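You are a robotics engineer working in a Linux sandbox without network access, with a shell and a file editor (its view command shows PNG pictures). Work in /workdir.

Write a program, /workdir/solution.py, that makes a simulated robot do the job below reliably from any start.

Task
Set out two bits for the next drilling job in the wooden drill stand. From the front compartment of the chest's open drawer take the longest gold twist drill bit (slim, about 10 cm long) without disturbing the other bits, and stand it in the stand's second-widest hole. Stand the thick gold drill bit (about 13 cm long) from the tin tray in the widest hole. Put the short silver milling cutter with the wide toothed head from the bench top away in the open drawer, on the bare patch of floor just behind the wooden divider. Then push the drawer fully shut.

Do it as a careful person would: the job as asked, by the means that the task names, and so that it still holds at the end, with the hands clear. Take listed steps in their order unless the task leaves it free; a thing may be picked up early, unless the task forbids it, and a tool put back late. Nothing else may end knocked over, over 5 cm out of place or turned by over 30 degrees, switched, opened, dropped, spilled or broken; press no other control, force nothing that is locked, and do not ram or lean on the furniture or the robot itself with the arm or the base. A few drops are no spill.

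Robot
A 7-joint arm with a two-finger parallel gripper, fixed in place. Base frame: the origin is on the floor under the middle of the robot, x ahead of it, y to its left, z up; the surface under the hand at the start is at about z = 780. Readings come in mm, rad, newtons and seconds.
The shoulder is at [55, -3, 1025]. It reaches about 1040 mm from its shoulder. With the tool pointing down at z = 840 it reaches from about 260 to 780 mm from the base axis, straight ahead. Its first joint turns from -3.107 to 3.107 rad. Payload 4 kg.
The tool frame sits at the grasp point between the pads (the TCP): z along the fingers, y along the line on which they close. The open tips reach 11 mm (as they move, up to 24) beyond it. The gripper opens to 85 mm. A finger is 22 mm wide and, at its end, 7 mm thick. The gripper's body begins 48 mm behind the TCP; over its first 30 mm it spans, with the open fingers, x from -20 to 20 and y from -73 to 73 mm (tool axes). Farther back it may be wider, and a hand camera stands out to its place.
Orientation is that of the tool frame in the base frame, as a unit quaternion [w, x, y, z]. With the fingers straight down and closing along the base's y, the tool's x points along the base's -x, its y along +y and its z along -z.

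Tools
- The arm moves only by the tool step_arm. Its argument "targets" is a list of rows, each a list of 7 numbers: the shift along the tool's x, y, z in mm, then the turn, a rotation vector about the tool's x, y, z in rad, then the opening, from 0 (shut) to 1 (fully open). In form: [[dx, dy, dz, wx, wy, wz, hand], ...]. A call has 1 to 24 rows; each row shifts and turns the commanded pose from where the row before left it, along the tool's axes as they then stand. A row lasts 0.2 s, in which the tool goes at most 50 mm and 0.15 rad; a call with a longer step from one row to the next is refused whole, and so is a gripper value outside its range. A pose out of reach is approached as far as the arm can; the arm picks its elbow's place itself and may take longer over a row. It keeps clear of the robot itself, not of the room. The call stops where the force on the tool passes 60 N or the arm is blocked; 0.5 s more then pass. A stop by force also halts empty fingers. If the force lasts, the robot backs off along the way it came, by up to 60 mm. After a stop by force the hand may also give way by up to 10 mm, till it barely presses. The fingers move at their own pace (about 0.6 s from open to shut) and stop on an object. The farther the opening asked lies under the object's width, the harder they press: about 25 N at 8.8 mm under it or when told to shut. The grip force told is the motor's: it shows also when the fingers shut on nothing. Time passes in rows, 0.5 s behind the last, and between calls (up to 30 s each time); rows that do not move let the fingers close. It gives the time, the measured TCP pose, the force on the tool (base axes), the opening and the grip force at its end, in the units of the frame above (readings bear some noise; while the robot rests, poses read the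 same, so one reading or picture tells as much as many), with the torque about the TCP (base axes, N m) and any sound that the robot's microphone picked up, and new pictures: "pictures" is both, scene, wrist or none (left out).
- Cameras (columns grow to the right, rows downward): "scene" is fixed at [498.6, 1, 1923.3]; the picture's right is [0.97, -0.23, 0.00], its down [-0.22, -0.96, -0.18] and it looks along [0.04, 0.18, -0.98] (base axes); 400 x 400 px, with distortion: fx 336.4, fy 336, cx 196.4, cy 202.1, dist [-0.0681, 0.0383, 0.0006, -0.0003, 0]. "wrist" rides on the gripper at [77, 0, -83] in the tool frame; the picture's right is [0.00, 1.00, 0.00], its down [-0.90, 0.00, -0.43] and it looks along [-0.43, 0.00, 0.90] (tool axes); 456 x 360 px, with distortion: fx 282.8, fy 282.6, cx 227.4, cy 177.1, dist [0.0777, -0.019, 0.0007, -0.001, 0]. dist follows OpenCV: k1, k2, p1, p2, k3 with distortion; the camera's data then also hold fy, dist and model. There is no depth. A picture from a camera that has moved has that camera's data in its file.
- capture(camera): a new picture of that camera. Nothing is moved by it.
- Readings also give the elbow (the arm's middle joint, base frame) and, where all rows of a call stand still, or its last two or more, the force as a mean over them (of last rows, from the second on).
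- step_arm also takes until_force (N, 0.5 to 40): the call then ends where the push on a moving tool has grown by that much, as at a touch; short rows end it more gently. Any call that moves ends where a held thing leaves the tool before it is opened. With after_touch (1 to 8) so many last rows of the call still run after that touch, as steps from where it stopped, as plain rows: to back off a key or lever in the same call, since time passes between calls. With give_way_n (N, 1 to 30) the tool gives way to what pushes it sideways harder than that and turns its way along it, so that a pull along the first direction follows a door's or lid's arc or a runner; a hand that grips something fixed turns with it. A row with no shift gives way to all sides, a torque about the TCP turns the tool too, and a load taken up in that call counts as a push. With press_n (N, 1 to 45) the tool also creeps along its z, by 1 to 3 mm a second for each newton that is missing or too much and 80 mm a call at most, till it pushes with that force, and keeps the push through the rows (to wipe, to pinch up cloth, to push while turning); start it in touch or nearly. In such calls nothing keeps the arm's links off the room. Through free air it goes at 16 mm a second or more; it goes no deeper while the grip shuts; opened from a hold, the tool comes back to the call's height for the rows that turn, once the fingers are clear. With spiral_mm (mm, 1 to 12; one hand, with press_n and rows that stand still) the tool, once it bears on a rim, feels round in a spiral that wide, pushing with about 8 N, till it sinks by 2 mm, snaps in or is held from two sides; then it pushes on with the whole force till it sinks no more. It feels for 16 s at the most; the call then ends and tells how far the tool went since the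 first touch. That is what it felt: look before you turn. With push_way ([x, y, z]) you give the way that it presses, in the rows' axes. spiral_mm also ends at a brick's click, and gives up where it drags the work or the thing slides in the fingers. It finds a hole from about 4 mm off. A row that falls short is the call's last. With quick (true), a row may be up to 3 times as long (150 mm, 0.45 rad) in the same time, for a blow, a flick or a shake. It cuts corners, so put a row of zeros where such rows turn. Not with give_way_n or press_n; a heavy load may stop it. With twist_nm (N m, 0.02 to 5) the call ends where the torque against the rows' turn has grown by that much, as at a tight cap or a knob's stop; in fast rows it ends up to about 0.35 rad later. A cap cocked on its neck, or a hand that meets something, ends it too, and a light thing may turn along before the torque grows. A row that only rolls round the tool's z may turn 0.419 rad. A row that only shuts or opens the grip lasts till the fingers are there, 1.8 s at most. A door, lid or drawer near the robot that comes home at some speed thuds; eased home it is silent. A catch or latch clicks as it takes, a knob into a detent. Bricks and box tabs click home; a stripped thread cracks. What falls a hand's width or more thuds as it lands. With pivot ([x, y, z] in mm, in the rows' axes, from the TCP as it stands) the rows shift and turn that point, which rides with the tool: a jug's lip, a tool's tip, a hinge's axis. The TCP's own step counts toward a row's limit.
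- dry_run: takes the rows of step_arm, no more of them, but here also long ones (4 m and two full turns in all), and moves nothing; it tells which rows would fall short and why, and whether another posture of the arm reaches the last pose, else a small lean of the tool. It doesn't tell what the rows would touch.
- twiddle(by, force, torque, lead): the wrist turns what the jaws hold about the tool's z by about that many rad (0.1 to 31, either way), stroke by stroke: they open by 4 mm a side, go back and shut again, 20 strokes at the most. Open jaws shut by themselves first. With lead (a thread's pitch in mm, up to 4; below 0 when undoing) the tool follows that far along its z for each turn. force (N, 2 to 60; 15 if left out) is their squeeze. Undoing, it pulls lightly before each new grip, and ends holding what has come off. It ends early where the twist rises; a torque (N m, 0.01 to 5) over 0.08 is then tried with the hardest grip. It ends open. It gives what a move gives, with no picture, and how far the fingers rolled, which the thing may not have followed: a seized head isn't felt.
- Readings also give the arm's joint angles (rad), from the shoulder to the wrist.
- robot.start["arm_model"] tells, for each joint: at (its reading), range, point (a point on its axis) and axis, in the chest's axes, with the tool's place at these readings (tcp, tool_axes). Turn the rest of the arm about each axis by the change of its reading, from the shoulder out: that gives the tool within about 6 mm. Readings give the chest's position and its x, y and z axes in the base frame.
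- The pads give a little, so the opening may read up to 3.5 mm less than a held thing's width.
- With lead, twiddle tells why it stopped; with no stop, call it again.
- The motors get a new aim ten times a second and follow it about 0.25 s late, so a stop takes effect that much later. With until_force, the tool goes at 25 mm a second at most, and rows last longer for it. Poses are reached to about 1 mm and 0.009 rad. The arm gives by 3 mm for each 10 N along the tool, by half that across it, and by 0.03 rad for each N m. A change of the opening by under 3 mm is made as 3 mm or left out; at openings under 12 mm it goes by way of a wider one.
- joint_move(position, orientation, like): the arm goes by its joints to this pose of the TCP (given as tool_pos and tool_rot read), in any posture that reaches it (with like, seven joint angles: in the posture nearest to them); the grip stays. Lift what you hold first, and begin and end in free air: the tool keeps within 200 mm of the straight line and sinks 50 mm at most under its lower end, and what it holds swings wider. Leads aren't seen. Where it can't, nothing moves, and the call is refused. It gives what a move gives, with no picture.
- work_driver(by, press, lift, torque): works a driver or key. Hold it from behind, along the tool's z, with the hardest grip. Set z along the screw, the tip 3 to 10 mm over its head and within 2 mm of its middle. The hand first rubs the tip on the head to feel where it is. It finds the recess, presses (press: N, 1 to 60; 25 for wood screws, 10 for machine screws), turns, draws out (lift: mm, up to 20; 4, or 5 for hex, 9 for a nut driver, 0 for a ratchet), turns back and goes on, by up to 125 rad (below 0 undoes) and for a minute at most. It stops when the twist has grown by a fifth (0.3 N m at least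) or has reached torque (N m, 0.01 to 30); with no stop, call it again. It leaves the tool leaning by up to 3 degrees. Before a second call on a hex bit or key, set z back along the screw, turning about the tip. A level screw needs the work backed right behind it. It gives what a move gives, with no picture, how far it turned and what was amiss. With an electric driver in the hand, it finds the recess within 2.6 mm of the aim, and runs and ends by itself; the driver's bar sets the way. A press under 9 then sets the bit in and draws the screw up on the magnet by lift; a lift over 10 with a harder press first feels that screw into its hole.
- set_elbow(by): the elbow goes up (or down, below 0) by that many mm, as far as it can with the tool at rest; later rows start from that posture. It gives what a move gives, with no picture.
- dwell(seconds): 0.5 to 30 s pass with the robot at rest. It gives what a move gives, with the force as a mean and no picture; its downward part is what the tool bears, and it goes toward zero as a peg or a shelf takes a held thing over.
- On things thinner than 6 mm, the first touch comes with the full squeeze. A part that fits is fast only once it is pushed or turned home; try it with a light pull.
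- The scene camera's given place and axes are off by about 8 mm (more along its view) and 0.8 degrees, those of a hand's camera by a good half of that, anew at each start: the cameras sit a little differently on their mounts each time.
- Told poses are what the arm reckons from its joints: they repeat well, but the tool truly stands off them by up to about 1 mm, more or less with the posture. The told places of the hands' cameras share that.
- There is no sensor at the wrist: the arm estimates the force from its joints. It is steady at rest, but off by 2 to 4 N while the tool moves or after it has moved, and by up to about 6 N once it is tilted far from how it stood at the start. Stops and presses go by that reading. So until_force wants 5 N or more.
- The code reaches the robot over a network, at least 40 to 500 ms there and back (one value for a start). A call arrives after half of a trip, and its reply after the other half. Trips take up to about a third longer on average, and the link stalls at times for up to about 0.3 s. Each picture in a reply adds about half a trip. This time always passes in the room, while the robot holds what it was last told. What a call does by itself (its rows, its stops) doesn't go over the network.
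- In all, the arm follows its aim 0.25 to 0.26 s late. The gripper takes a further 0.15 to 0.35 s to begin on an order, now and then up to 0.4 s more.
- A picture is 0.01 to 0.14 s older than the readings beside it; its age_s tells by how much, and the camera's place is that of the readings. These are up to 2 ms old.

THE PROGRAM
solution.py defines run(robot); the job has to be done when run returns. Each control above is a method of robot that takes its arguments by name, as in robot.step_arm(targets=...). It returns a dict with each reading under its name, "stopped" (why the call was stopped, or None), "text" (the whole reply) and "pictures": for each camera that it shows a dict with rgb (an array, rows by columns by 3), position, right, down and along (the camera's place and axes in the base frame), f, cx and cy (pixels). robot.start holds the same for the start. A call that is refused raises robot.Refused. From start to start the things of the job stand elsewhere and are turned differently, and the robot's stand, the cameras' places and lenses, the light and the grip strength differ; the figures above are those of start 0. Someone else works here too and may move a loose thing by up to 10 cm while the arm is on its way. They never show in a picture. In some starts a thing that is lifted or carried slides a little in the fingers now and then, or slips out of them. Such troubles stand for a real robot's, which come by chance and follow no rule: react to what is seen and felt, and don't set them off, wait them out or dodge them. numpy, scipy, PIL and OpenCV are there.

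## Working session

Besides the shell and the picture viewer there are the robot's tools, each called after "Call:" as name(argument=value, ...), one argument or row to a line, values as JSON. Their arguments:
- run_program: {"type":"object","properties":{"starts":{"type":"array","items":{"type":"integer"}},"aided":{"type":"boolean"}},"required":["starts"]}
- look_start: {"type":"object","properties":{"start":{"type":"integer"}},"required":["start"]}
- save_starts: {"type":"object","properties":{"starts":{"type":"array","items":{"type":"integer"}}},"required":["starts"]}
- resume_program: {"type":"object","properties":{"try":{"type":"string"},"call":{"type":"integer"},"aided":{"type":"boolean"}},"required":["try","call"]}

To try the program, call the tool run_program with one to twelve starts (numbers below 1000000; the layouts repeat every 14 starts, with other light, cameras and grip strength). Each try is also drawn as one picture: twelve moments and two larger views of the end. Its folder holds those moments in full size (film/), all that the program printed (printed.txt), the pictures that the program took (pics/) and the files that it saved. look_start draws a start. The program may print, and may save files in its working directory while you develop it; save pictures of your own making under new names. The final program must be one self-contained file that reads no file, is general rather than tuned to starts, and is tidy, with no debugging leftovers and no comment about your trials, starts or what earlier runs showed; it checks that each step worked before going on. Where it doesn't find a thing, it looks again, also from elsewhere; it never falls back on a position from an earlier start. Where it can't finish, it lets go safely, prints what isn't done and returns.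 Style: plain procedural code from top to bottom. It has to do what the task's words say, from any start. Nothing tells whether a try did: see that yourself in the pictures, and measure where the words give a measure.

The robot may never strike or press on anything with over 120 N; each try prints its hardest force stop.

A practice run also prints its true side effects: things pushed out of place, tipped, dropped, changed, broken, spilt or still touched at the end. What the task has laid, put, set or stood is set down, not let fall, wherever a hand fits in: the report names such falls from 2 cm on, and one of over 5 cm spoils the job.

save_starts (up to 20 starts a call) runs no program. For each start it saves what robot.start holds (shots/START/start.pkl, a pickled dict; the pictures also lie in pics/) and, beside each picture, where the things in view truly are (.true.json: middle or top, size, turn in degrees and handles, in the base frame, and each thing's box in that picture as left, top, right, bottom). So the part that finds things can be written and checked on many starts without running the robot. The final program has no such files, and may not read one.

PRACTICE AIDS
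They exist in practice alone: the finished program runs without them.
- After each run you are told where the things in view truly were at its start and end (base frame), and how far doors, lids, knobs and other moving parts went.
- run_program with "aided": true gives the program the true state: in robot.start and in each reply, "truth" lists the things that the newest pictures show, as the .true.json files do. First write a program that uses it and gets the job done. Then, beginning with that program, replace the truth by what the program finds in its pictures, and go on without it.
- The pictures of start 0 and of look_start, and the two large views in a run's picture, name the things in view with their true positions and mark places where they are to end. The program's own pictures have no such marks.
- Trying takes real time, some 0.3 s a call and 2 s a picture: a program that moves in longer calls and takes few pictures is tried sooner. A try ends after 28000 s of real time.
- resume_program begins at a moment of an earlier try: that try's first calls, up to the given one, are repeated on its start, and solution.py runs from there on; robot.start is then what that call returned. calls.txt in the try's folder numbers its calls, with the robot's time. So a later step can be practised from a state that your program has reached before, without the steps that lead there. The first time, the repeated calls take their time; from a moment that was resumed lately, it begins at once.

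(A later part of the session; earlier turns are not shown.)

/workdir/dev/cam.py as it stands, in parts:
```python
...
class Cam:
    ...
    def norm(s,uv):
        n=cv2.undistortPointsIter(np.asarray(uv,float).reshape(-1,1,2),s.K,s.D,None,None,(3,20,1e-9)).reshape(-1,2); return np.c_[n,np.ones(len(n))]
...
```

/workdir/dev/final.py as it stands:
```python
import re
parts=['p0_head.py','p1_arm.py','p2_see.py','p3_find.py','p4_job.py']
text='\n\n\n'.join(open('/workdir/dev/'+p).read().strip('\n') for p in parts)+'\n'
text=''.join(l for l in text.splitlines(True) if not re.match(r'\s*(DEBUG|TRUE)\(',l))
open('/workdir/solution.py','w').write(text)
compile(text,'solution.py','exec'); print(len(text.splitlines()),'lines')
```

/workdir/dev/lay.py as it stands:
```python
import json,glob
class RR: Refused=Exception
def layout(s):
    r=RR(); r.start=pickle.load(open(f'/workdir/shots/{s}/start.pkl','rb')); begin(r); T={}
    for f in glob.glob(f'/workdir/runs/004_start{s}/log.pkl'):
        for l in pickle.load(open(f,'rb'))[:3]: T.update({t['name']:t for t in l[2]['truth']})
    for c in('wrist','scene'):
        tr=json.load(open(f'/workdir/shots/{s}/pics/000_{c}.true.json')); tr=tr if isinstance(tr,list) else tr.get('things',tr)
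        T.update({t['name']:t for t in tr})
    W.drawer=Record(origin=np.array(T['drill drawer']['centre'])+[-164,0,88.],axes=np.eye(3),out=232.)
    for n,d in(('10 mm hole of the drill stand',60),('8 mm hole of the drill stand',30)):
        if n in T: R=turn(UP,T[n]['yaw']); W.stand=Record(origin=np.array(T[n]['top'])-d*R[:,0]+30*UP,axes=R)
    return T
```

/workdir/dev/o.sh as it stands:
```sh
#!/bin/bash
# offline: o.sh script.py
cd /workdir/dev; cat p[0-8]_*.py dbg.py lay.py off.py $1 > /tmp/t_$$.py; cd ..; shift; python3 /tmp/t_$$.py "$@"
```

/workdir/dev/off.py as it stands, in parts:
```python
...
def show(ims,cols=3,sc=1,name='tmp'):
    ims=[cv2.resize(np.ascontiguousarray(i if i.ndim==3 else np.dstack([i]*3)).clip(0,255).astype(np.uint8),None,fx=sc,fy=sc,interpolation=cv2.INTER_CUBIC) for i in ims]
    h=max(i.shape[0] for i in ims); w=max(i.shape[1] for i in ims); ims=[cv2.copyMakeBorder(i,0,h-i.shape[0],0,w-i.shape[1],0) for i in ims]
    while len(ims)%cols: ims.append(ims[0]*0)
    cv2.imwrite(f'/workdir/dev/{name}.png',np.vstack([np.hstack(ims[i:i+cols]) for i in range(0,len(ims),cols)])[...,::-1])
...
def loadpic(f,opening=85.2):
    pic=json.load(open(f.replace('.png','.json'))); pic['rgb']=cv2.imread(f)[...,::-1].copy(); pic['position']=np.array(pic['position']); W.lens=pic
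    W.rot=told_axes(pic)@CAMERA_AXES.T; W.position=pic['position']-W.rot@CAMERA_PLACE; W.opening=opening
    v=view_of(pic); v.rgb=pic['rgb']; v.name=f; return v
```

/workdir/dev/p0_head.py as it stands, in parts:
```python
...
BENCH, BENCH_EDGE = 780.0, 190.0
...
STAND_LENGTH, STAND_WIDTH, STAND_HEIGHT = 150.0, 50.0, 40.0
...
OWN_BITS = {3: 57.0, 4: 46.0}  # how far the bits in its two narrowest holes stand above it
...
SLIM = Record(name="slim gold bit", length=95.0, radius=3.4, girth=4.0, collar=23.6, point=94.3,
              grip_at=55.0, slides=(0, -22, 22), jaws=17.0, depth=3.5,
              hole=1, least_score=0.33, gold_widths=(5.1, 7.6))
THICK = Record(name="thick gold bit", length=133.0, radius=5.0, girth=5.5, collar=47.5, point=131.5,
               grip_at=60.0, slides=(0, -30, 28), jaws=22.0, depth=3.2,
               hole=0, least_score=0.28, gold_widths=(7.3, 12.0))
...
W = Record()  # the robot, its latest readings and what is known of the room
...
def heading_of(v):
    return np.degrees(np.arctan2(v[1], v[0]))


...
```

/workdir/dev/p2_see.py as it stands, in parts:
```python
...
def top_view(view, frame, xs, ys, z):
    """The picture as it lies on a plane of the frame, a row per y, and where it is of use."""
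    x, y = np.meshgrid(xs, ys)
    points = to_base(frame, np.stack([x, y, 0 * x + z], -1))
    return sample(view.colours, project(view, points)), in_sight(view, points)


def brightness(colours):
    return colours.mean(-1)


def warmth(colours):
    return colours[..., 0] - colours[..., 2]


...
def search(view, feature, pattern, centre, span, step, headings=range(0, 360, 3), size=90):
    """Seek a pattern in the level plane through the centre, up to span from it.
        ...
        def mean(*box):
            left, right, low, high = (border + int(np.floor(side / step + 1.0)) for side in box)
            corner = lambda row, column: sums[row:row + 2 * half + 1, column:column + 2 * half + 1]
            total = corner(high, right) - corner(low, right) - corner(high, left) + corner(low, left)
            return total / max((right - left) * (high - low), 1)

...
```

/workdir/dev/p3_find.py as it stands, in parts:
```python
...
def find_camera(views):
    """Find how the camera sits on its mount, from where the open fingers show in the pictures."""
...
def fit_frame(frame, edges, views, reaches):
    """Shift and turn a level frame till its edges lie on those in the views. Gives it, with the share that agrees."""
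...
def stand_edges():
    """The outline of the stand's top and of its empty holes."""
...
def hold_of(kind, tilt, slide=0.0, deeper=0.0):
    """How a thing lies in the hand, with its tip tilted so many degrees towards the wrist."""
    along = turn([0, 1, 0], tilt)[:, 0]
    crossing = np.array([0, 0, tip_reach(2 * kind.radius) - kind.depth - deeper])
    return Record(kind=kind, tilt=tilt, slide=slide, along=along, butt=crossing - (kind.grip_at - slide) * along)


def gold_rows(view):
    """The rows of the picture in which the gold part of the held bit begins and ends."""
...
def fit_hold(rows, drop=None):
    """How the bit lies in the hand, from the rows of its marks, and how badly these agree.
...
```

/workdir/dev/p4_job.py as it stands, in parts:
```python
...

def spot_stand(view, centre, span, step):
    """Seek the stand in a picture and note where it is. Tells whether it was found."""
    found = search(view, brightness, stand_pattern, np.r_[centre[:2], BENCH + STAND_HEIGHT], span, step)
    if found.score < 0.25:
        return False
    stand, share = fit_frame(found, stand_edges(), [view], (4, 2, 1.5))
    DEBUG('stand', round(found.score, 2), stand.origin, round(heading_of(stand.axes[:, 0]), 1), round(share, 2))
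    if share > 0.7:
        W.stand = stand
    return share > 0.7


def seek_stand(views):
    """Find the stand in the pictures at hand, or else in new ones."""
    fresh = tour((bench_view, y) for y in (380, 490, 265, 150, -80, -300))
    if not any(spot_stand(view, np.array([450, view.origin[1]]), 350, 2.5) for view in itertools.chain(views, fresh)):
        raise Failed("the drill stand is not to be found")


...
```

View /workdir/dev/tmp.png

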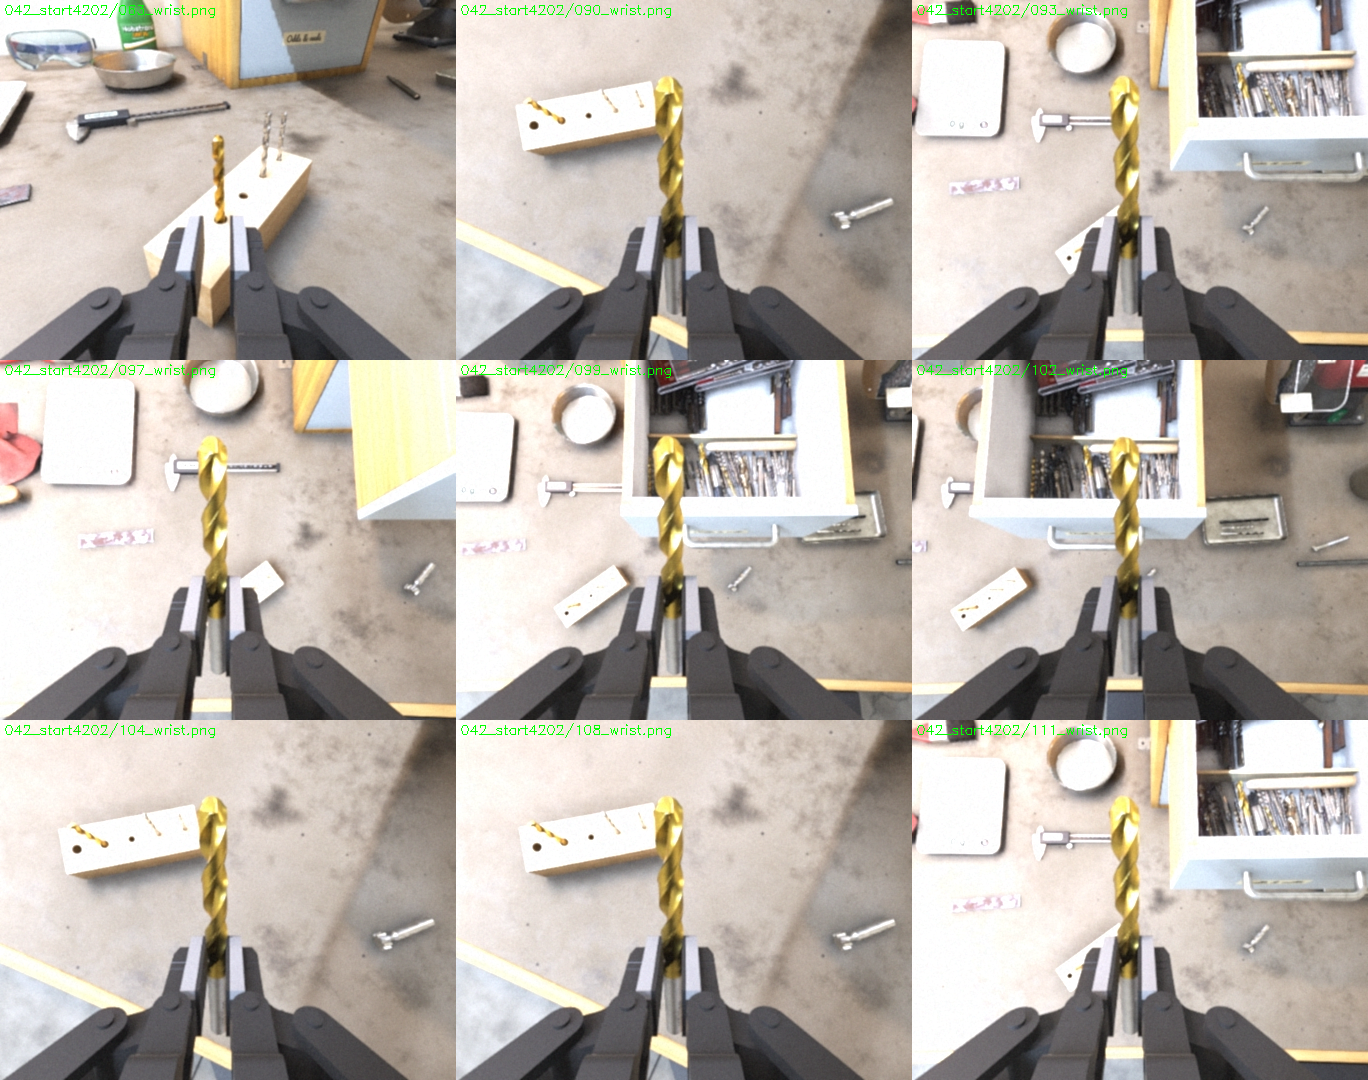

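```bash
cd /workdir; cat > dev/t34.py <<'E'
run='runs/042_start4202'
fs=sorted(glob.glob(run+'/pics/*_wrist.png'))[1:4]
W.stand=None
vs=[loadpic(f) for f in fs]; find_camera(vs); W.standing=dict(OWN_BITS)
for v in vs[::-1]:
    f=search(v,brightness,stand_pattern,np.array([450,v.origin[1],820]),350,2.5); print(f.score,f.origin); spot_stand(v,np.array([450,v.origin[1]]),350,2.5)
c=W.stand.origin; ims=[]
for n,kind in (('040',SLIM),('090',THICK),('104',THICK),('108',THICK),('125',THICK)):
    W.held=hold_of(kind,11); W.gripped_tilt=11
    if kind is THICK: W.standing[1]=65
    v=loadpic(f'{run}/pics/{n}_wrist.png',2*kind.radius)
    W.held,_=fit_hold(gold_rows(v))
    f=search(v,brightness,stand_pattern,c,130,1.5); st,share=fit_frame(f,stand_edges(),[v],(4,2,1.5)); print(n,f.score,f.origin,st.origin,share)
    col,us=top_view(v,st,np.arange(-100,100,.5),np.arange(-60,60,.5),0.); ims.append((np.exp(col)-12)*us[...,None]); 
    g=brightness(col); print('  wood',g[80:100,60:340].mean(),'around',g[20:60,60:340].mean(),g[180:220,60:340].mean(),g[80:160,22:42].mean(),g[80:160,358:378].mean(), 'warm',warmth(col)[80:100,60:340].mean(),warmth(col)[180:220,60:340].mean())
show(ims,3)
E
dev/o.sh t34.py; grep -h " stand " runs/03[0-9]_*/debug.txt runs/04[01]_*/debug.txt | awk '{print $3}' | sort -n | awk '{a[NR]=$1} END{print NR,a[1],a[int(NR*.02)],a[int(NR*.05)],a[int(NR*.1)],a[int(NR*.5)],a[NR]}'; grep -h " stand " runs/03[0-9]_*/debug.txt runs/04[01]_*/debug.txt | awk '{print $NF}' | sort -n | awk '{a[NR]=$1} END{print NR,a[1],a[int(NR*.02)],a[int(NR*.05)],a[int(NR*.1)],a[int(NR*.5)],a[NR]}'
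```

```text
0.3922130763530731 [372.66 456.45 820.  ]
    0 stand 0.39 [373.24 457.93 820.  ] 127.7 0.97
0.4454480707645416 [735.   192.54 820.  ]
    0 stand 0.45 [734.93 193.3  820.  ] -88.7 0.4
0.4107530117034912 [737.42 295.48 820.  ]
    0 stand 0.41 [735.14 295.57 820.  ] 90.0 0.28
    0 hold [281.5 165.5] [11.3   0.06 -0.02] [ 0.08 -0.06 -0.03  0.15] 11
040 0.5471421480178833 [373.24 457.93 820.  ] [373.42 458.64 820.  ] 0.9861111111111112
  wood 5.580631 around 5.205566 5.0018525 5.262647 5.025535 warm 0.009785245 0.11903646
    0 hold [258.5  76.5] [11.36  1.35 -0.08] [ 0.17 -0.09 -0.11  0.18] 11
090 0.29212355613708496 [374.78 460.91 820.  ] [374.05 461.39 820.  ] 0.660377358490566
  wood 5.5512753 around 5.4363256 4.9285207 4.896306 5.480973 warm 0.048037384 0.13148083
    0 hold [257.5  76.5] [11.91  1.64 -0.17] [ 0.41 -0.22 -0.25  0.44] 11
104 0.26350903511047363 [373.57 460.03 820.  ] [374.04 461.32 820.  ] 0.6226415094339622
  wood 5.5544415 around 5.4666743 4.962207 4.8799057 5.5130224 warm 0.045172144 0.12812634
    0 hold [257.5  76.5] [11.91  1.64 -0.17] [ 0.41 -0.22 -0.25  0.44] 11
108 0.23937329649925232 [374.78 460.91 820.  ] [373.95 461.02 820.  ] 0.5769230769230769
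  wood 5.5558915 around 5.4762945 4.9809875 4.8939443 5.523413 warm 0.044947587 0.11890626
    0 hold [258.5  78.5] [11.81  0.98 -0.15] [ 0.36 -0.19 -0.22  0.4 ] 11
125 0.16814197599887848 [325.79 451.15 820.  ] [332.82 450.05 820.  ] 0.8125
  wood 4.800166 around 5.0048523 4.850388 5.2875414 4.6817565 warm -0.004509336 0.021798821
246 failed no stand the 0.62 0.81
246 ] ] drawer. drawer. 0.98 1.0
```

View /workdir/dev/tmp.png

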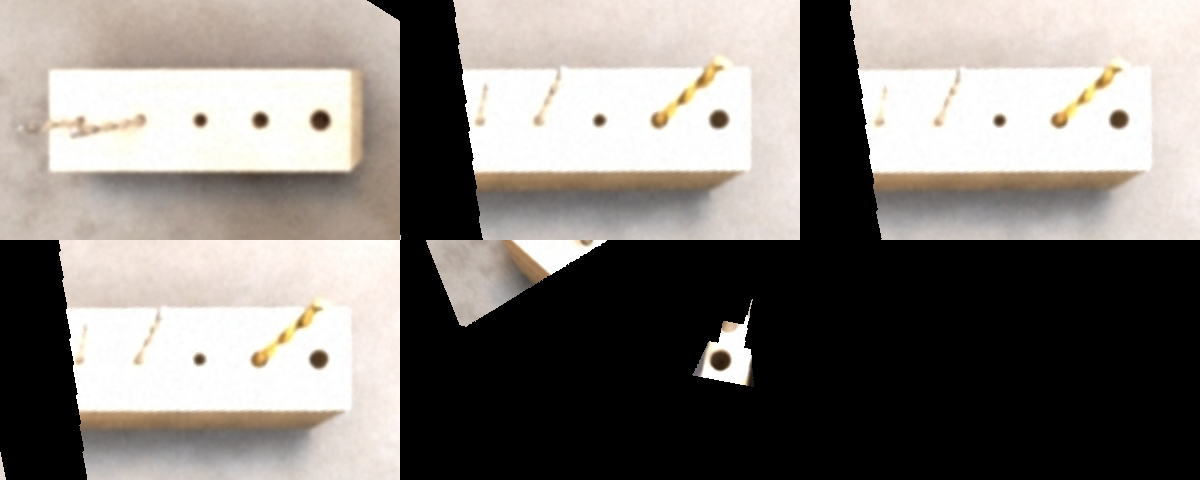

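```bash
cd /workdir; cat > dev/t35.py <<'E'
DEBUG=lambda *a: None
for run in sorted(glob.glob('runs/042_*')+glob.glob('runs/037_*')+glob.glob('runs/036_*')+glob.glob('runs/032_*')):
    fs=sorted(glob.glob(run+'/pics/*_wrist.png'))[1:4]
    W.stand=None; W.standing=dict(OWN_BITS)
    vs=[loadpic(f) for f in fs]; find_camera(vs); out=[]
    for v in vs[::-1][:2]:
        f=search(v,brightness,stand_pattern,np.array([450,v.origin[1],820]),350,2.5); st,share=fit_frame(f,stand_edges(),[v],(4,2,1.5))
        out.append('%.2f %.2f (%4.0f %4.0f)'%(f.score,share,*st.origin[:2]))
    print(run[5:],' | '.join(out),' sat %.2f'%(vs[2].rgb.min(-1)>250).mean())
E
dev/o.sh t35.py
```

```text
032_start200 0.70 1.00 ( 379  461) | 0.57 0.31 ( 734  189)  sat 0.00
032_start201 0.66 1.00 ( 395  505) | 0.65 1.00 ( 395  504)  sat 0.00
032_start202 0.64 1.00 ( 389  414) | 0.50 0.31 ( 740  104)  sat 0.00
032_start203 0.66 1.00 ( 372  381) | 0.48 0.28 ( 745   99)  sat 0.00
032_start204 0.80 1.00 ( 445  398) | 0.49 0.99 ( 445  397)  sat 0.01
032_start205 0.76 1.00 ( 390  499) | 0.51 0.31 ( 737  260)  sat 0.00
032_start206 0.54 1.00 ( 382  353) | 0.45 0.32 ( 743   35)  sat 0.07
032_start207 0.76 1.00 ( 430  397) | 0.67 1.00 ( 429  396)  sat 0.02
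036_start208 0.66 1.00 ( 445  419) | 0.66 1.00 ( 445  419)  sat 0.02
036_start209 0.74 1.00 ( 418  489) | 0.44 0.65 ( 431  516)  sat 0.00
036_start210 0.70 1.00 ( 398  447) | 0.56 1.00 ( 400  446)  sat 0.00
036_start211 0.65 1.00 ( 364  503) | 0.60 0.36 ( 741  264)  sat 0.00
036_start212 0.51 1.00 ( 377  458) | 0.53 0.38 ( 740  192)  sat 0.05
036_start213 0.64 1.00 ( 379  503) | 0.62 0.36 ( 736  258)  sat 0.01
036_start216 0.66 1.00 ( 391  413) | 0.51 0.35 ( 737  107)  sat 0.01
036_start220 0.79 1.00 ( 381  351) | 0.54 0.36 ( 738   50)  sat 0.01
037_start308 0.67 1.00 ( 393  444) | 0.54 0.33 ( 733  183)  sat 0.01
037_start309 0.56 1.00 ( 363  500) | 0.56 0.38 ( 735  260)  sat 0.11
037_start310 0.47 0.93 ( 372  458) | 0.51 0.38 ( 735  195)  sat 0.07
037_start311 0.74 1.00 ( 381  499) | 0.62 0.38 ( 738  260)  sat 0.00
037_start312 0.77 1.00 ( 381  461) | 0.55 0.38 ( 735  184)  sat 0.00
037_start313 0.77 1.00 ( 400  507) | 0.66 0.35 ( 741  268)  sat 0.00
037_start314 0.65 0.99 ( 390  412) | 0.52 0.36 ( 739  116)  sat 0.00
037_start315 0.81 1.00 ( 368  379) | 0.55 0.31 ( 735  115)  sat 0.00
037_start316 0.73 1.00 ( 447  400) | 0.42 0.99 ( 446  400)  sat 0.01
037_start317 0.69 1.00 ( 391  499) | 0.61 0.36 ( 740  266)  sat 0.00
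037_start320 0.61 1.00 ( 449  421) | 0.66 1.00 ( 450  422)  sat 0.00
037_start321 0.68 1.00 ( 423  486) | 0.40 0.65 ( 438  513)  sat 0.00
042_start4200 0.71 1.00 ( 393  445) | 0.55 0.31 ( 734  193)  sat 0.00
042_start4201 0.63 1.00 ( 361  501) | 0.60 0.33 ( 733  255)  sat 0.08
042_start4202 0.39 0.97 ( 373  458) | 0.45 0.40 ( 735  193)  sat 0.11
042_start4203 0.68 1.00 ( 380  500) | 0.60 0.36 ( 737  264)  sat 0.00
042_start4204 0.68 1.00 ( 384  461) | 0.58 0.40 ( 740  193)  sat 0.00
042_start4205 0.65 1.00 ( 393  508) | 0.59 0.36 ( 732  261)  sat 0.01
042_start4206 0.68 1.00 ( 385  418) | 0.47 0.31 ( 733  108)  sat 0.00
042_start4207 0.62 1.00 ( 373  381) | 0.48 0.35 ( 745  106)  sat 0.00
042_start4210 0.70 1.00 ( 384  351) | 0.47 0.32 ( 741   34)  sat 0.02
042_start4211 0.72 1.00 ( 427  401) | 0.66 1.00 ( 427  403)  sat 0.00
042_start4212 0.63 1.00 ( 446  414) | 0.65 1.00 ( 445  413)  sat 0.00
042_start4213 0.60 1.00 ( 425  486) | 0.24 0.62 ( 439  510)  sat 0.04
```

```bash
cd /workdir; python3 - <<'E'
s=open('dev/p4_job.py').read()
old=s[s.index("def spot_stand("):s.index("def seek_stand(")]
new='''def spot_stand(view, centre, span, step):
    """Seek the stand in a picture and note where it is. Tells whether it was found."""
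    found = search(view, brightness, stand_pattern, np.r_[centre[:2], BENCH + STAND_HEIGHT], span, step)
    if found.score < 0.12:
        return False
    stand, share = fit_frame(found, stand_edges(), [view], (4, 2, 1.5))
    DEBUG('stand', round(found.score, 2), stand.origin, round(heading_of(stand.axes[:, 0]), 1), round(share, 2))
    # Glare can wash out its outline; where it stands as before, fewer edges will do.
    unmoved = W.stand is not None and np.linalg.norm(stand.origin - W.stand.origin) < 12 and stand.axes[:, 0] @ W.stand.axes[:, 0] > 0.99
    if share < (0.45 if unmoved else 0.72):
        return False
    W.stand = stand
    return True


'''
s=s.replace(old,new)
s=s.replace("spot_stand(view, np.array([450, view.origin[1]]), 350, 2.5)","spot_stand(view, np.array([410, view.origin[1]]), 250, 2.5)")
open('dev/p4_job.py','w').write(s)
E
sed -i 's/np.array(\[450,v.origin\[1\],820\]),350/np.array([410,v.origin[1],820]),250/' dev/t35.py; dev/o.sh t35.py | awk '{print $1,$2,$3,$8,$9,$10,$11,$12}' | column -c 200; dev/build.sh p0_head.py p1_arm.py p2_see.py p3_find.py p4_job.py dbg.py
```

```text
1689 ../solution.pybash: column: command not found
```

Call:
run_program(
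  starts=[4211,7068,7021,7061,7002,308,4202,7034],
)

```text
start 4211: the program ran to its end; ended at 572 s after 259 calls; force stops 0; side effects: none; picture: runs/047_start4211/film.png
truly, at the start (base frame, mm): 8 mm hole of the drill stand top [430.0, 370.0, 790.0], turned -90.0 degrees; used 10 mm twist drill bit middle [634.0, -162.0, 789.0], turned -84.0 degrees; 10 mm hole of the drill stand top [430.0, 340.0, 790.0], turned -90.0 degrees; T-slot mill middle [480.0, 85.0, 788.0], turned -121.0 degrees; drill drawer back compartment top [722.0, 122.0, 1005.0], turned -90.0 degrees; drill drawer middle [689.0, 150.0, 1051.0], slid to 232.0 (shut 0.0, open 285.0); stub drill bit middle [610.0, 112.0, 1013.0], turned 7.0 degrees; spotting drill middle [617.0, 87.0, 1009.0], turned -1.0 degrees; thread tap middle [642.0, 65.0, 1007.0], turned 9.0 degrees; countersink middle [648.0, 38.0, 1008.0], turned -1.0 degrees; centre drill middle [636.0, 96.0, 1008.0], turned 2.0 degrees; centre drill middle [649.0, 50.0, 1007.0], turned 5.0 degrees; countersink middle [648.0, 61.0, 1007.0], turned 9.0 degrees; countersink middle [650.0, 75.0, 1007.0], turned 8.0 degrees; corner rounding mill middle [618.0, 159.0, 1012.0], turned 11.0 degrees; wooden cap middle [668.0, 62.0, 1017.0], turned 34.0 degrees
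truly, at the end (base frame, mm): 6.8 mm twist drill bit middle [430.0, 371.0, 837.0], turned -169.0 degrees; 8 mm hole of the drill stand top [432.0, 371.0, 790.0], turned -89.0 degrees; used 10 mm twist drill bit middle [432.0, 341.0, 856.0], turned -95.0 degrees; 10 mm hole of the drill stand top [432.0, 341.0, 790.0], turned -89.0 degrees; drill drawer middle [921.0, 150.0, 1051.0], slid to 0.0 (shut 0.0, open 285.0); hand tool drawer middle [921.0, 150.0, 1198.0], slid to 0.0 (shut 0.0, open 285.0); ear defenders middle [950.0, 150.0, 1346.0], turned -75.0 degrees; odds and ends drawer middle [919.0, 150.0, 874.0], slid to 0.0 (shut 0.0, open 285.0); centre punch middle [650.0, 20.0, 785.0], turned -22.0 degrees; left eye shield middle [804.0, -223.0, 995.0], turned to -0.0 degrees (shut 0.0, open 95.0); digital caliper middle [669.0, 445.0, 784.0], turned -90.0 degrees
truly, parts that move: drill drawer slides from 0 (shut) to 285 (open) mm: 232 at the start, -0 to 232 on the way, 0 at the end; parts scale tare button slides from 0 (shut) to 2 (open) mm: -0 at the start, -0 to -0 on the way, -0 at the end; caliper slider slides from 0 (shut) to 140 (open) mm: 0 at the start, 0 to 0 on the way, 0 at the end; left eye shield turns from 0 (shut) to 95 (open) degrees: -0 at the start, -0 to -0 on the way, -0 at the end; left tool rest slides from 0 (shut) to 14 (open) mm: 0 at the start, 0 to 0 on the way, 0 at the end; left tool rest knob turns from 0 (shut) to 90 (open) degrees: 0 at the start, 0 to 0 on the way, 0 at the end; hand tool drawer slides from 0 (shut) to 285 (open) mm: 0 at the start, 0 to 0 on the way, 0 at the end; odds and ends drawer slides from 0 (shut) to 285 (open) mm: 0 at the start, 0 to 0 on the way, 0 at the end
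A try failed because the hole is not where it was expected.
A try failed because the hole is not where it was expected.
A try failed because the hole is not where it was expected.
A try failed because the hole is not where it was expected.
Done.

start 7068: the program ran to its end; ended at 251 s after 123 calls; force stops 0; side effects: none; picture: runs/047_start7068/film.png
truly, at the start (base frame, mm): 6.8 mm twist drill bit middle [606.0, 211.0, 1015.0], turned -42.0 degrees; 8 mm hole of the drill stand top [451.0, 445.0, 790.0], turned 80.0 degrees; used 10 mm twist drill bit middle [634.0, -162.0, 789.0], turned -84.0 degrees; 10 mm hole of the drill stand top [456.0, 475.0, 790.0], turned 80.0 degrees; T-slot mill middle [478.0, 109.0, 788.0], turned 158.0 degrees; drill drawer back compartment top [722.0, 122.0, 1005.0], turned -90.0 degrees; drill drawer middle [689.0, 150.0, 1051.0], slid to 232.0 (shut 0.0, open 285.0); 3 mm twist drill bit middle [594.0, 145.0, 1009.0], turned 11.0 degrees; 3.5 mm twist drill bit middle [595.0, 141.0, 1007.0], turned 27.0 degrees; 3 mm twist drill bit middle [605.0, 183.0, 1006.0], turned 11.0 degrees; 4 mm twist drill bit middle [607.0, 136.0, 1010.0], turned 22.0 degrees; 3.5 mm twist drill bit middle [616.0, 199.0, 1007.0], turned 11.0 degrees; 3.5 mm twist drill bit middle [616.0, 215.0, 1007.0], turned 10.0 degrees; corner rounding mill middle [618.0, 159.0, 1012.0], turned 11.0 degrees; 3 mm twist drill bit middle [617.0, 182.0, 1006.0], turned 11.0 degrees; stub drill bit middle [610.0, 112.0, 1013.0], turned 7.0 degrees
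truly, at the end (base frame, mm): 6.8 mm twist drill bit middle [450.0, 447.0, 837.0], turned 121.0 degrees; 8 mm hole of the drill stand top [450.0, 446.0, 790.0], turned 80.0 degrees; used 10 mm twist drill bit middle [455.0, 475.0, 856.0], turned 83.0 degrees; 10 mm hole of the drill stand top [455.0, 475.0, 790.0], turned 80.0 degrees; drill drawer middle [921.0, 150.0, 1051.0], slid to 0.0 (shut 0.0, open 285.0); hand tool drawer middle [921.0, 150.0, 1198.0], slid to 0.0 (shut 0.0, open 285.0); odds and ends drawer middle [919.0, 150.0, 874.0], slid to 0.0 (shut 0.0, open 285.0); centre punch middle [650.0, 20.0, 785.0], turned -22.0 degrees; left eye shield middle [804.0, -223.0, 995.0], turned to -0.0 degrees (shut 0.0, open 95.0); digital caliper middle [670.0, 445.0, 784.0], turned -90.0 degrees
truly, parts that move: drill drawer slides from 0 (shut) to 285 (open) mm: 232 at the start, -0 to 232 on the way, 0 at the end; parts scale tare button slides from 0 (shut) to 2 (open) mm: -0 at the start, -0 to -0 on the way, -0 at the end; caliper slider slides from 0 (shut) to 140 (open) mm: 0 at the start, 0 to 0 on the way, 0 at the end; left eye shield turns from 0 (shut) to 95 (open) degrees: -0 at the start, -0 to -0 on the way, -0 at the end; hand tool drawer slides from 0 (shut) to 285 (open) mm: 0 at the start, 0 to 0 on the way, 0 at the end; odds and ends drawer slides from 0 (shut) to 285 (open) mm: 0 at the start, 0 to 0 on the way, 0 at the end
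Done.

start 7021: the program ran to its end; ended at 292 s after 127 calls; force stops 0; side effects: none; picture: runs/047_start7021/film.png
truly, at the start (base frame, mm): 6.8 mm twist drill bit middle [556.0, 211.0, 1015.0], turned -42.0 degrees; 8 mm hole of the drill stand top [368.0, 350.0, 790.0], turned -90.0 degrees; used 10 mm twist drill bit middle [584.0, -162.0, 789.0], turned -84.0 degrees; 10 mm hole of the drill stand top [368.0, 320.0, 790.0], turned -90.0 degrees; T-slot mill middle [309.0, 73.0, 788.0], turned 85.0 degrees; drill drawer back compartment top [672.0, 122.0, 1005.0], turned -90.0 degrees; drill drawer middle [639.0, 150.0, 1051.0], slid to 232.0 (shut 0.0, open 285.0); steel dowel pin middle [543.0, 34.0, 1008.0], turned -3.0 degrees; centre finder middle [547.0, 41.0, 1007.0], turned -7.0 degrees; thread tap middle [556.0, 46.0, 1010.0], turned -4.0 degrees; spotting drill middle [548.0, 76.0, 1009.0], turned 4.0 degrees; end mill middle [562.0, 65.0, 1007.0], turned 8.0 degrees; thread tap middle [596.0, 33.0, 1007.0], turned -1.0 degrees; countersink middle [598.0, 37.0, 1008.0], turned -1.0 degrees; thread tap middle [594.0, 42.0, 1007.0], turned -2.0 degrees; thread tap middle [593.0, 55.0, 1007.0], turned 9.0 degrees
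truly, at the end (base frame, mm): drill drawer middle [871.0, 150.0, 1051.0], slid to 0.0 (shut 0.0, open 285.0); hand tool drawer middle [871.0, 150.0, 1198.0], slid to 0.0 (shut 0.0, open 285.0); ear defenders middle [900.0, 150.0, 1346.0], turned -75.0 degrees; odds and ends drawer middle [869.0, 150.0, 874.0], slid to 0.0 (shut 0.0, open 285.0); centre punch middle [600.0, 20.0, 785.0], turned -22.0 degrees; left eye shield middle [754.0, -223.0, 995.0], turned to -0.0 degrees (shut 0.0, open 95.0); digital caliper middle [620.0, 445.0, 784.0], turned -90.0 degrees
truly, parts that move: drill drawer slides from 0 (shut) to 285 (open) mm: 232 at the start, -0 to 232 on the way, 0 at the end; left eye shield turns from 0 (shut) to 95 (open) degrees: -0 at the start, -0 to -0 on the way, -0 at the end; left tool rest slides from 0 (shut) to 14 (open) mm: 0 at the start, 0 to 0 on the way, 0 at the end; left tool rest knob turns from 0 (shut) to 90 (open) degrees: 0 at the start, 0 to 0 on the way, 0 at the end; hand tool drawer slides from 0 (shut) to 285 (open) mm: 0 at the start, 0 to 0 on the way, 0 at the end; odds and ends drawer slides from 0 (shut) to 285 (open) mm: 0 at the start, 0 to 0 on the way, 0 at the end
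Done.

start 7061: the program ran to its end; ended at 256 s after 123 calls; force stops 0; side effects: none; picture: runs/047_start7061/film.png
truly, at the start (base frame, mm): 6.8 mm twist drill bit middle [556.0, 311.0, 1015.0], turned -42.0 degrees; 8 mm hole of the drill stand top [367.0, 515.0, 790.0], turned 167.0 degrees; used 10 mm twist drill bit middle [584.0, -62.0, 789.0], turned -84.0 degrees; 10 mm hole of the drill stand top [338.0, 521.0, 790.0], turned 167.0 degrees; T-slot mill middle [355.0, 193.0, 788.0], turned -115.0 degrees; drill drawer back compartment top [672.0, 222.0, 1005.0], turned -90.0 degrees; drill drawer middle [639.0, 250.0, 1051.0], slid to 232.0 (shut 0.0, open 285.0); stub drill bit middle [560.0, 212.0, 1013.0], turned 7.0 degrees; corner rounding mill middle [568.0, 259.0, 1012.0], turned 11.0 degrees; spotting drill middle [567.0, 187.0, 1009.0], turned -1.0 degrees; end mill middle [580.0, 275.0, 1010.0], turned 10.0 degrees; centre drill middle [586.0, 196.0, 1008.0], turned 2.0 degrees; thread tap middle [592.0, 165.0, 1007.0], turned 9.0 degrees; countersink middle [600.0, 175.0, 1007.0], turned 7.0 degrees; countersink middle [598.0, 161.0, 1007.0], turned 9.0 degrees; centre drill middle [597.0, 310.0, 1010.0], turned 11.0 degrees
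truly, at the end (base frame, mm): 6.8 mm twist drill bit middle [365.0, 514.0, 837.0], turned -176.0 degrees; 8 mm hole of the drill stand top [367.0, 514.0, 790.0], turned 167.0 degrees; used 10 mm twist drill bit middle [338.0, 521.0, 856.0], turned -42.0 degrees; 10 mm hole of the drill stand top [338.0, 521.0, 790.0], turned 167.0 degrees; drill drawer middle [871.0, 250.0, 1051.0], slid to 0.0 (shut 0.0, open 285.0); hand tool drawer middle [871.0, 250.0, 1198.0], slid to 0.0 (shut 0.0, open 285.0); ear defenders middle [900.0, 250.0, 1346.0], turned -75.0 degrees; odds and ends drawer middle [869.0, 250.0, 874.0], slid to 0.0 (shut 0.0, open 285.0); centre punch middle [600.0, 120.0, 785.0], turned -22.0 degrees; left eye shield middle [754.0, -123.0, 995.0], turned to -0.0 degrees (shut 0.0, open 95.0); digital caliper middle [620.0, 545.0, 784.0], turned -90.0 degrees
truly, parts that move: drill drawer slides from 0 (shut) to 285 (open) mm: 232 at the start, -0 to 232 on the way, 0 at the end; caliper slider slides from 0 (shut) to 140 (open) mm: 0 at the start, 0 to 0 on the way, 0 at the end; parts scale tare button slides from 0 (shut) to 2 (open) mm: -0 at the start, -0 to -0 on the way, -0 at the end; left eye shield turns from 0 (shut) to 95 (open) degrees: -0 at the start, -0 to -0 on the way, -0 at the end; left tool rest slides from 0 (shut) to 14 (open) mm: 0 at the start, 0 to 0 on the way, 0 at the end; hand tool drawer slides from 0 (shut) to 285 (open) mm: 0 at the start, 0 to 0 on the way, 0 at the end; odds and ends drawer slides from 0 (shut) to 285 (open) mm: 0 at the start, 0 to 0 on the way, 0 at the end
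Done.

start 7002: the program ran to its end; ended at 262 s after 124 calls; force stops 0; side effects: none; picture: runs/047_start7002/film.png
truly, at the start (base frame, mm): 8 mm hole of the drill stand top [355.0, 482.0, 790.0], turned 128.0 degrees; used 10 mm twist drill bit middle [584.0, -112.0, 789.0], turned -84.0 degrees; 10 mm hole of the drill stand top [336.0, 505.0, 790.0], turned 128.0 degrees; T-slot mill middle [412.0, 131.0, 788.0], turned 137.0 degrees; drill drawer back compartment top [672.0, 172.0, 1005.0], turned -90.0 degrees; drill drawer middle [639.0, 200.0, 1051.0], slid to 232.0 (shut 0.0, open 285.0); stub drill bit middle [560.0, 162.0, 1013.0], turned 7.0 degrees; spotting drill middle [567.0, 137.0, 1009.0], turned -1.0 degrees; thread tap middle [592.0, 115.0, 1007.0], turned 9.0 degrees; countersink middle [598.0, 87.0, 1008.0], turned -1.0 degrees; centre drill middle [586.0, 146.0, 1008.0], turned 2.0 degrees; centre drill middle [599.0, 100.0, 1007.0], turned 5.0 degrees; countersink middle [600.0, 125.0, 1007.0], turned 7.0 degrees; corner rounding mill middle [568.0, 209.0, 1012.0], turned 11.0 degrees; wooden cap middle [618.0, 112.0, 1017.0], turned 34.0 degrees; end mill middle [580.0, 225.0, 1010.0], turned 10.0 degrees
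truly, at the end (base frame, mm): 6.8 mm twist drill bit middle [357.0, 484.0, 837.0], turned -98.0 degrees; 8 mm hole of the drill stand top [357.0, 485.0, 790.0], turned 126.0 degrees; used 10 mm twist drill bit middle [339.0, 509.0, 856.0], turned 129.0 degrees; 10 mm hole of the drill stand top [339.0, 509.0, 790.0], turned 126.0 degrees; drill drawer middle [871.0, 200.0, 1051.0], slid to 0.0 (shut 0.0, open 285.0); hand tool drawer middle [871.0, 200.0, 1198.0], slid to 0.0 (shut 0.0, open 285.0); ear defenders middle [900.0, 200.0, 1346.0], turned -75.0 degrees; odds and ends drawer middle [869.0, 200.0, 874.0], slid to 0.0 (shut 0.0, open 285.0); centre punch middle [600.0, 70.0, 785.0], turned -22.0 degrees; left eye shield middle [754.0, -173.0, 995.0], turned to -0.0 degrees (shut 0.0, open 95.0); digital caliper middle [620.0, 495.0, 784.0], turned -90.0 degrees
truly, parts that move: drill drawer slides from 0 (shut) to 285 (open) mm: 232 at the start, -0 to 232 on the way, 0 at the end; parts scale tare button slides from 0 (shut) to 2 (open) mm: -0 at the start, -0 to -0 on the way, -0 at the end; caliper slider slides from 0 (shut) to 140 (open) mm: 0 at the start, 0 to 0 on the way, 0 at the end; left eye shield turns from 0 (shut) to 95 (open) degrees: -0 at the start, -0 to -0 on the way, -0 at the end; left tool rest slides from 0 (shut) to 14 (open) mm: 0 at the start, 0 to 0 on the way, 0 at the end; hand tool drawer slides from 0 (shut) to 285 (open) mm: 0 at the start, 0 to 0 on the way, 0 at the end; odds and ends drawer slides from 0 (shut) to 285 (open) mm: 0 at the start, 0 to 0 on the way, 0 at the end
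Done.

start 308: the program ran to its end; ended at 374 s after 181 calls; force stops 0; side effects: none; picture: runs/047_start308/film.png
truly, at the start (base frame, mm): 6.8 mm twist drill bit middle [556.0, 261.0, 1015.0], turned -42.0 degrees; 8 mm hole of the drill stand top [402.0, 415.0, 790.0], turned -77.0 degrees; used 10 mm twist drill bit middle [584.0, -112.0, 789.0], turned -84.0 degrees; 10 mm hole of the drill stand top [408.0, 385.0, 790.0], turned -77.0 degrees; T-slot mill middle [337.0, 145.0, 788.0], turned -55.0 degrees; drill drawer middle [639.0, 200.0, 1051.0], slid to 232.0 (shut 0.0, open 285.0); 3.5 mm twist drill bit middle [566.0, 265.0, 1007.0], turned 10.0 degrees; 3.5 mm twist drill bit middle [566.0, 250.0, 1007.0], turned 11.0 degrees; 9 mm twist drill bit middle [573.0, 289.0, 1015.0], turned -22.0 degrees; corner rounding mill middle [568.0, 209.0, 1012.0], turned 11.0 degrees; 5.5 mm twist drill bit middle [568.0, 284.0, 1008.0], turned 9.0 degrees; 5.5 mm twist drill bit middle [570.0, 279.0, 1008.0], turned 9.0 degrees; 5 mm twist drill bit middle [567.0, 307.0, 1007.0], turned 1.0 degrees; 3.5 mm twist drill bit middle [570.0, 270.0, 1007.0], turned 9.0 degrees; 5.5 mm twist drill bit middle [569.0, 300.0, 1008.0], turned 4.0 degrees; 4.5 mm twist drill bit middle [568.0, 316.0, 1007.0], turned 1.0 degrees
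truly, at the end (base frame, mm): 6.8 mm twist drill bit middle [404.0, 415.0, 837.0], turned -9.0 degrees; 8 mm hole of the drill stand top [403.0, 415.0, 790.0], turned -77.0 degrees; used 10 mm twist drill bit middle [409.0, 386.0, 856.0], turned -73.0 degrees; 10 mm hole of the drill stand top [409.0, 386.0, 790.0], turned -77.0 degrees; drill drawer middle [871.0, 200.0, 1051.0], slid to 0.0 (shut 0.0, open 285.0); hand tool drawer middle [871.0, 200.0, 1198.0], slid to 0.0 (shut 0.0, open 285.0); ear defenders middle [900.0, 200.0, 1346.0], turned -75.0 degrees; odds and ends drawer middle [869.0, 200.0, 874.0], slid to 0.0 (shut 0.0, open 285.0); centre punch middle [600.0, 70.0, 785.0], turned -22.0 degrees; left eye shield middle [754.0, -173.0, 995.0], turned to -0.0 degrees (shut 0.0, open 95.0); digital caliper middle [619.0, 495.0, 784.0], turned -90.0 degrees
truly, parts that move: drill drawer slides from 0 (shut) to 285 (open) mm: 232 at the start, -0 to 232 on the way, 0 at the end; left eye shield turns from 0 (shut) to 95 (open) degrees: -0 at the start, -0 to -0 on the way, -0 at the end; left tool rest slides from 0 (shut) to 14 (open) mm: 0 at the start, 0 to 0 on the way, 0 at the end; left tool rest knob turns from 0 (shut) to 90 (open) degrees: 0 at the start, 0 to 0 on the way, 0 at the end; 3-7 mm drill case lid turns from 0 (shut) to 150 (open) degrees: -0 at the start, -0 to -0 on the way, -0 at the end; 3-8 mm drill case lid turns from 0 (shut) to 150 (open) degrees: -0 at the start, -0 to -0 on the way, -0 at the end; hand tool drawer slides from 0 (shut) to 285 (open) mm: 0 at the start, 0 to 0 on the way, 0 at the end; odds and ends drawer slides from 0 (shut) to 285 (open) mm: 0 at the start, 0 to 0 on the way, 0 at the end
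A grip failed because the hand has no room at the slim gold bit.
A grip failed because the fingers missed the slim gold bit.
Done.

start 4202: the program ran to its end; ended at 255 s after 125 calls; force stops 0; side effects: none; picture: runs/047_start4202/film.png
truly, at the start (base frame, mm): 6.8 mm twist drill bit middle [556.0, 261.0, 1015.0], turned -42.0 degrees; 8 mm hole of the drill stand top [355.0, 482.0, 790.0], turned 128.0 degrees; used 10 mm twist drill bit middle [584.0, -112.0, 789.0], turned -84.0 degrees; 10 mm hole of the drill stand top [336.0, 505.0, 790.0], turned 128.0 degrees; T-slot mill middle [412.0, 132.0, 788.0], turned 137.0 degrees; drill drawer back compartment top [672.0, 172.0, 1005.0], turned -90.0 degrees; drill drawer middle [639.0, 200.0, 1051.0], slid to 232.0 (shut 0.0, open 285.0); spotting drill middle [548.0, 126.0, 1009.0], turned 4.0 degrees; end mill middle [562.0, 115.0, 1007.0], turned 8.0 degrees; thread tap middle [593.0, 105.0, 1007.0], turned 9.0 degrees; centre drill middle [599.0, 100.0, 1007.0], turned 5.0 degrees; spotting drill middle [567.0, 137.0, 1009.0], turned -1.0 degrees; thread tap middle [592.0, 115.0, 1007.0], turned 9.0 degrees; countersink middle [598.0, 111.0, 1007.0], turned 9.0 degrees; stub drill bit middle [560.0, 162.0, 1013.0], turned 7.0 degrees; wooden cap middle [618.0, 112.0, 1017.0], turned 34.0 degrees
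truly, at the end (base frame, mm): used 10 mm twist drill bit middle [339.0, 510.0, 856.0], turned 128.0 degrees; drill drawer middle [871.0, 200.0, 1051.0], slid to 0.0 (shut 0.0, open 285.0); hand tool drawer middle [871.0, 200.0, 1198.0], slid to 0.0 (shut 0.0, open 285.0); ear defenders middle [900.0, 200.0, 1346.0], turned -75.0 degrees; odds and ends drawer middle [869.0, 200.0, 874.0], slid to 0.0 (shut 0.0, open 285.0); centre punch middle [600.0, 70.0, 785.0], turned -22.0 degrees; left eye shield middle [754.0, -173.0, 995.0], turned to -0.0 degrees (shut 0.0, open 95.0); digital caliper middle [619.0, 495.0, 784.0], turned -90.0 degrees
truly, parts that move: drill drawer slides from 0 (shut) to 285 (open) mm: 232 at the start, -0 to 232 on the way, 0 at the end; caliper slider slides from 0 (shut) to 140 (open) mm: 0 at the start, 0 to 0 on the way, 0 at the end; parts scale tare button slides from 0 (shut) to 2 (open) mm: -0 at the start, -0 to -0 on the way, -0 at the end; left eye shield turns from 0 (shut) to 95 (open) degrees: -0 at the start, -0 to -0 on the way, -0 at the end; left tool rest slides from 0 (shut) to 14 (open) mm: 0 at the start, 0 to 0 on the way, 0 at the end; left tool rest knob turns from 0 (shut) to 90 (open) degrees: 0 at the start, 0 to 0 on the way, 0 at the end; hand tool drawer slides from 0 (shut) to 285 (open) mm: 0 at the start, 0 to 0 on the way, 0 at the end; odds and ends drawer slides from 0 (shut) to 285 (open) mm: 0 at the start, 0 to 0 on the way, 0 at the end
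Done.

start 7034: the program ran to its end; ended at 1370 s after 739 calls; force stops 0; side effects: none; picture: runs/047_start7034/film.png
truly, at the start (base frame, mm): 6.8 mm twist drill bit middle [556.0, 211.0, 1015.0], turned -42.0 degrees; 8 mm hole of the drill stand top [360.0, 418.0, 790.0], turned 169.0 degrees; used 10 mm twist drill bit middle [584.0, -162.0, 789.0], turned -84.0 degrees; 10 mm hole of the drill stand top [330.0, 423.0, 790.0], turned 169.0 degrees; T-slot mill middle [409.0, 100.0, 788.0], turned 100.0 degrees; drill drawer back compartment top [672.0, 122.0, 1005.0], turned -90.0 degrees; drill drawer middle [639.0, 150.0, 1051.0], slid to 232.0 (shut 0.0, open 285.0); countersink middle [598.0, 37.0, 1008.0], turned -1.0 degrees; thread tap middle [593.0, 55.0, 1007.0], turned 9.0 degrees; spotting drill middle [567.0, 87.0, 1009.0], turned -1.0 degrees; centre drill middle [599.0, 50.0, 1007.0], turned 5.0 degrees; thread tap middle [592.0, 65.0, 1007.0], turned 9.0 degrees; countersink middle [598.0, 61.0, 1007.0], turned 9.0 degrees; stub drill bit middle [560.0, 112.0, 1013.0], turned 7.0 degrees; wooden cap middle [618.0, 62.0, 1017.0], turned 34.0 degrees; countersink middle [600.0, 75.0, 1007.0], turned 7.0 degrees
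truly, at the end (base frame, mm): 6.8 mm twist drill bit middle [364.0, 420.0, 837.0], turned -30.0 degrees; 8 mm hole of the drill stand top [362.0, 421.0, 790.0], turned 167.0 degrees; used 10 mm twist drill bit middle [337.0, -160.0, 785.0], turned 0.0 degrees; 10 mm hole of the drill stand top [333.0, 428.0, 790.0], turned 167.0 degrees; T-slot mill middle [409.0, 100.0, 788.0], turned 100.0 degrees; drill drawer back compartment top [672.0, 122.0, 1005.0], turned -90.0 degrees; drill drawer middle [639.0, 150.0, 1051.0], slid to 232.0 (shut 0.0, open 285.0); 5 mm twist drill bit middle [420.0, 408.0, 833.0], turned 115.0 degrees; drill stand middle [391.0, 414.0, 800.0], turned 167.0 degrees; 4 mm twist drill bit middle [450.0, 401.0, 827.0], turned -163.0 degrees; corner rounding mill middle [568.0, 159.0, 1012.0], turned 11.0 degrees; end mill middle [580.0, 175.0, 1010.0], turned 10.0 degrees; centre drill middle [597.0, 207.0, 1008.0], turned 15.0 degrees; stub drill bit middle [560.0, 112.0, 1013.0], turned 7.0 degrees; spotting drill middle [567.0, 87.0, 1009.0], turned -1.0 degrees; centre drill middle [586.0, 96.0, 1008.0], turned 2.0 degrees
truly, parts that move: drill drawer slides from 0 (shut) to 285 (open) mm: 232 at the start, 232 to 232 on the way, 232 at the end; parts scale tare button slides from 0 (shut) to 2 (open) mm: -0 at the start, -0 to -0 on the way, -0 at the end; caliper slider slides from 0 (shut) to 140 (open) mm: 0 at the start, 0 to 0 on the way, 0 at the end; left eye shield turns from 0 (shut) to 95 (open) degrees: -0 at the start, -0 to -0 on the way, -0 at the end; left tool rest slides from 0 (shut) to 14 (open) mm: 0 at the start, 0 to 0 on the way, 0 at the end
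led because the bit has shifted in the fingers.
A try failed because the bit has shifted in the fingers.
A try failed because the bit has shifted in the fingers.
A try failed because the bit has shifted in the fingers.
A try failed because the bit has shifted in the fingers.
Stopped because no try with the thick gold bit worked. Not done: stand the thick bit, put the cutter away, shut the drawer.
```

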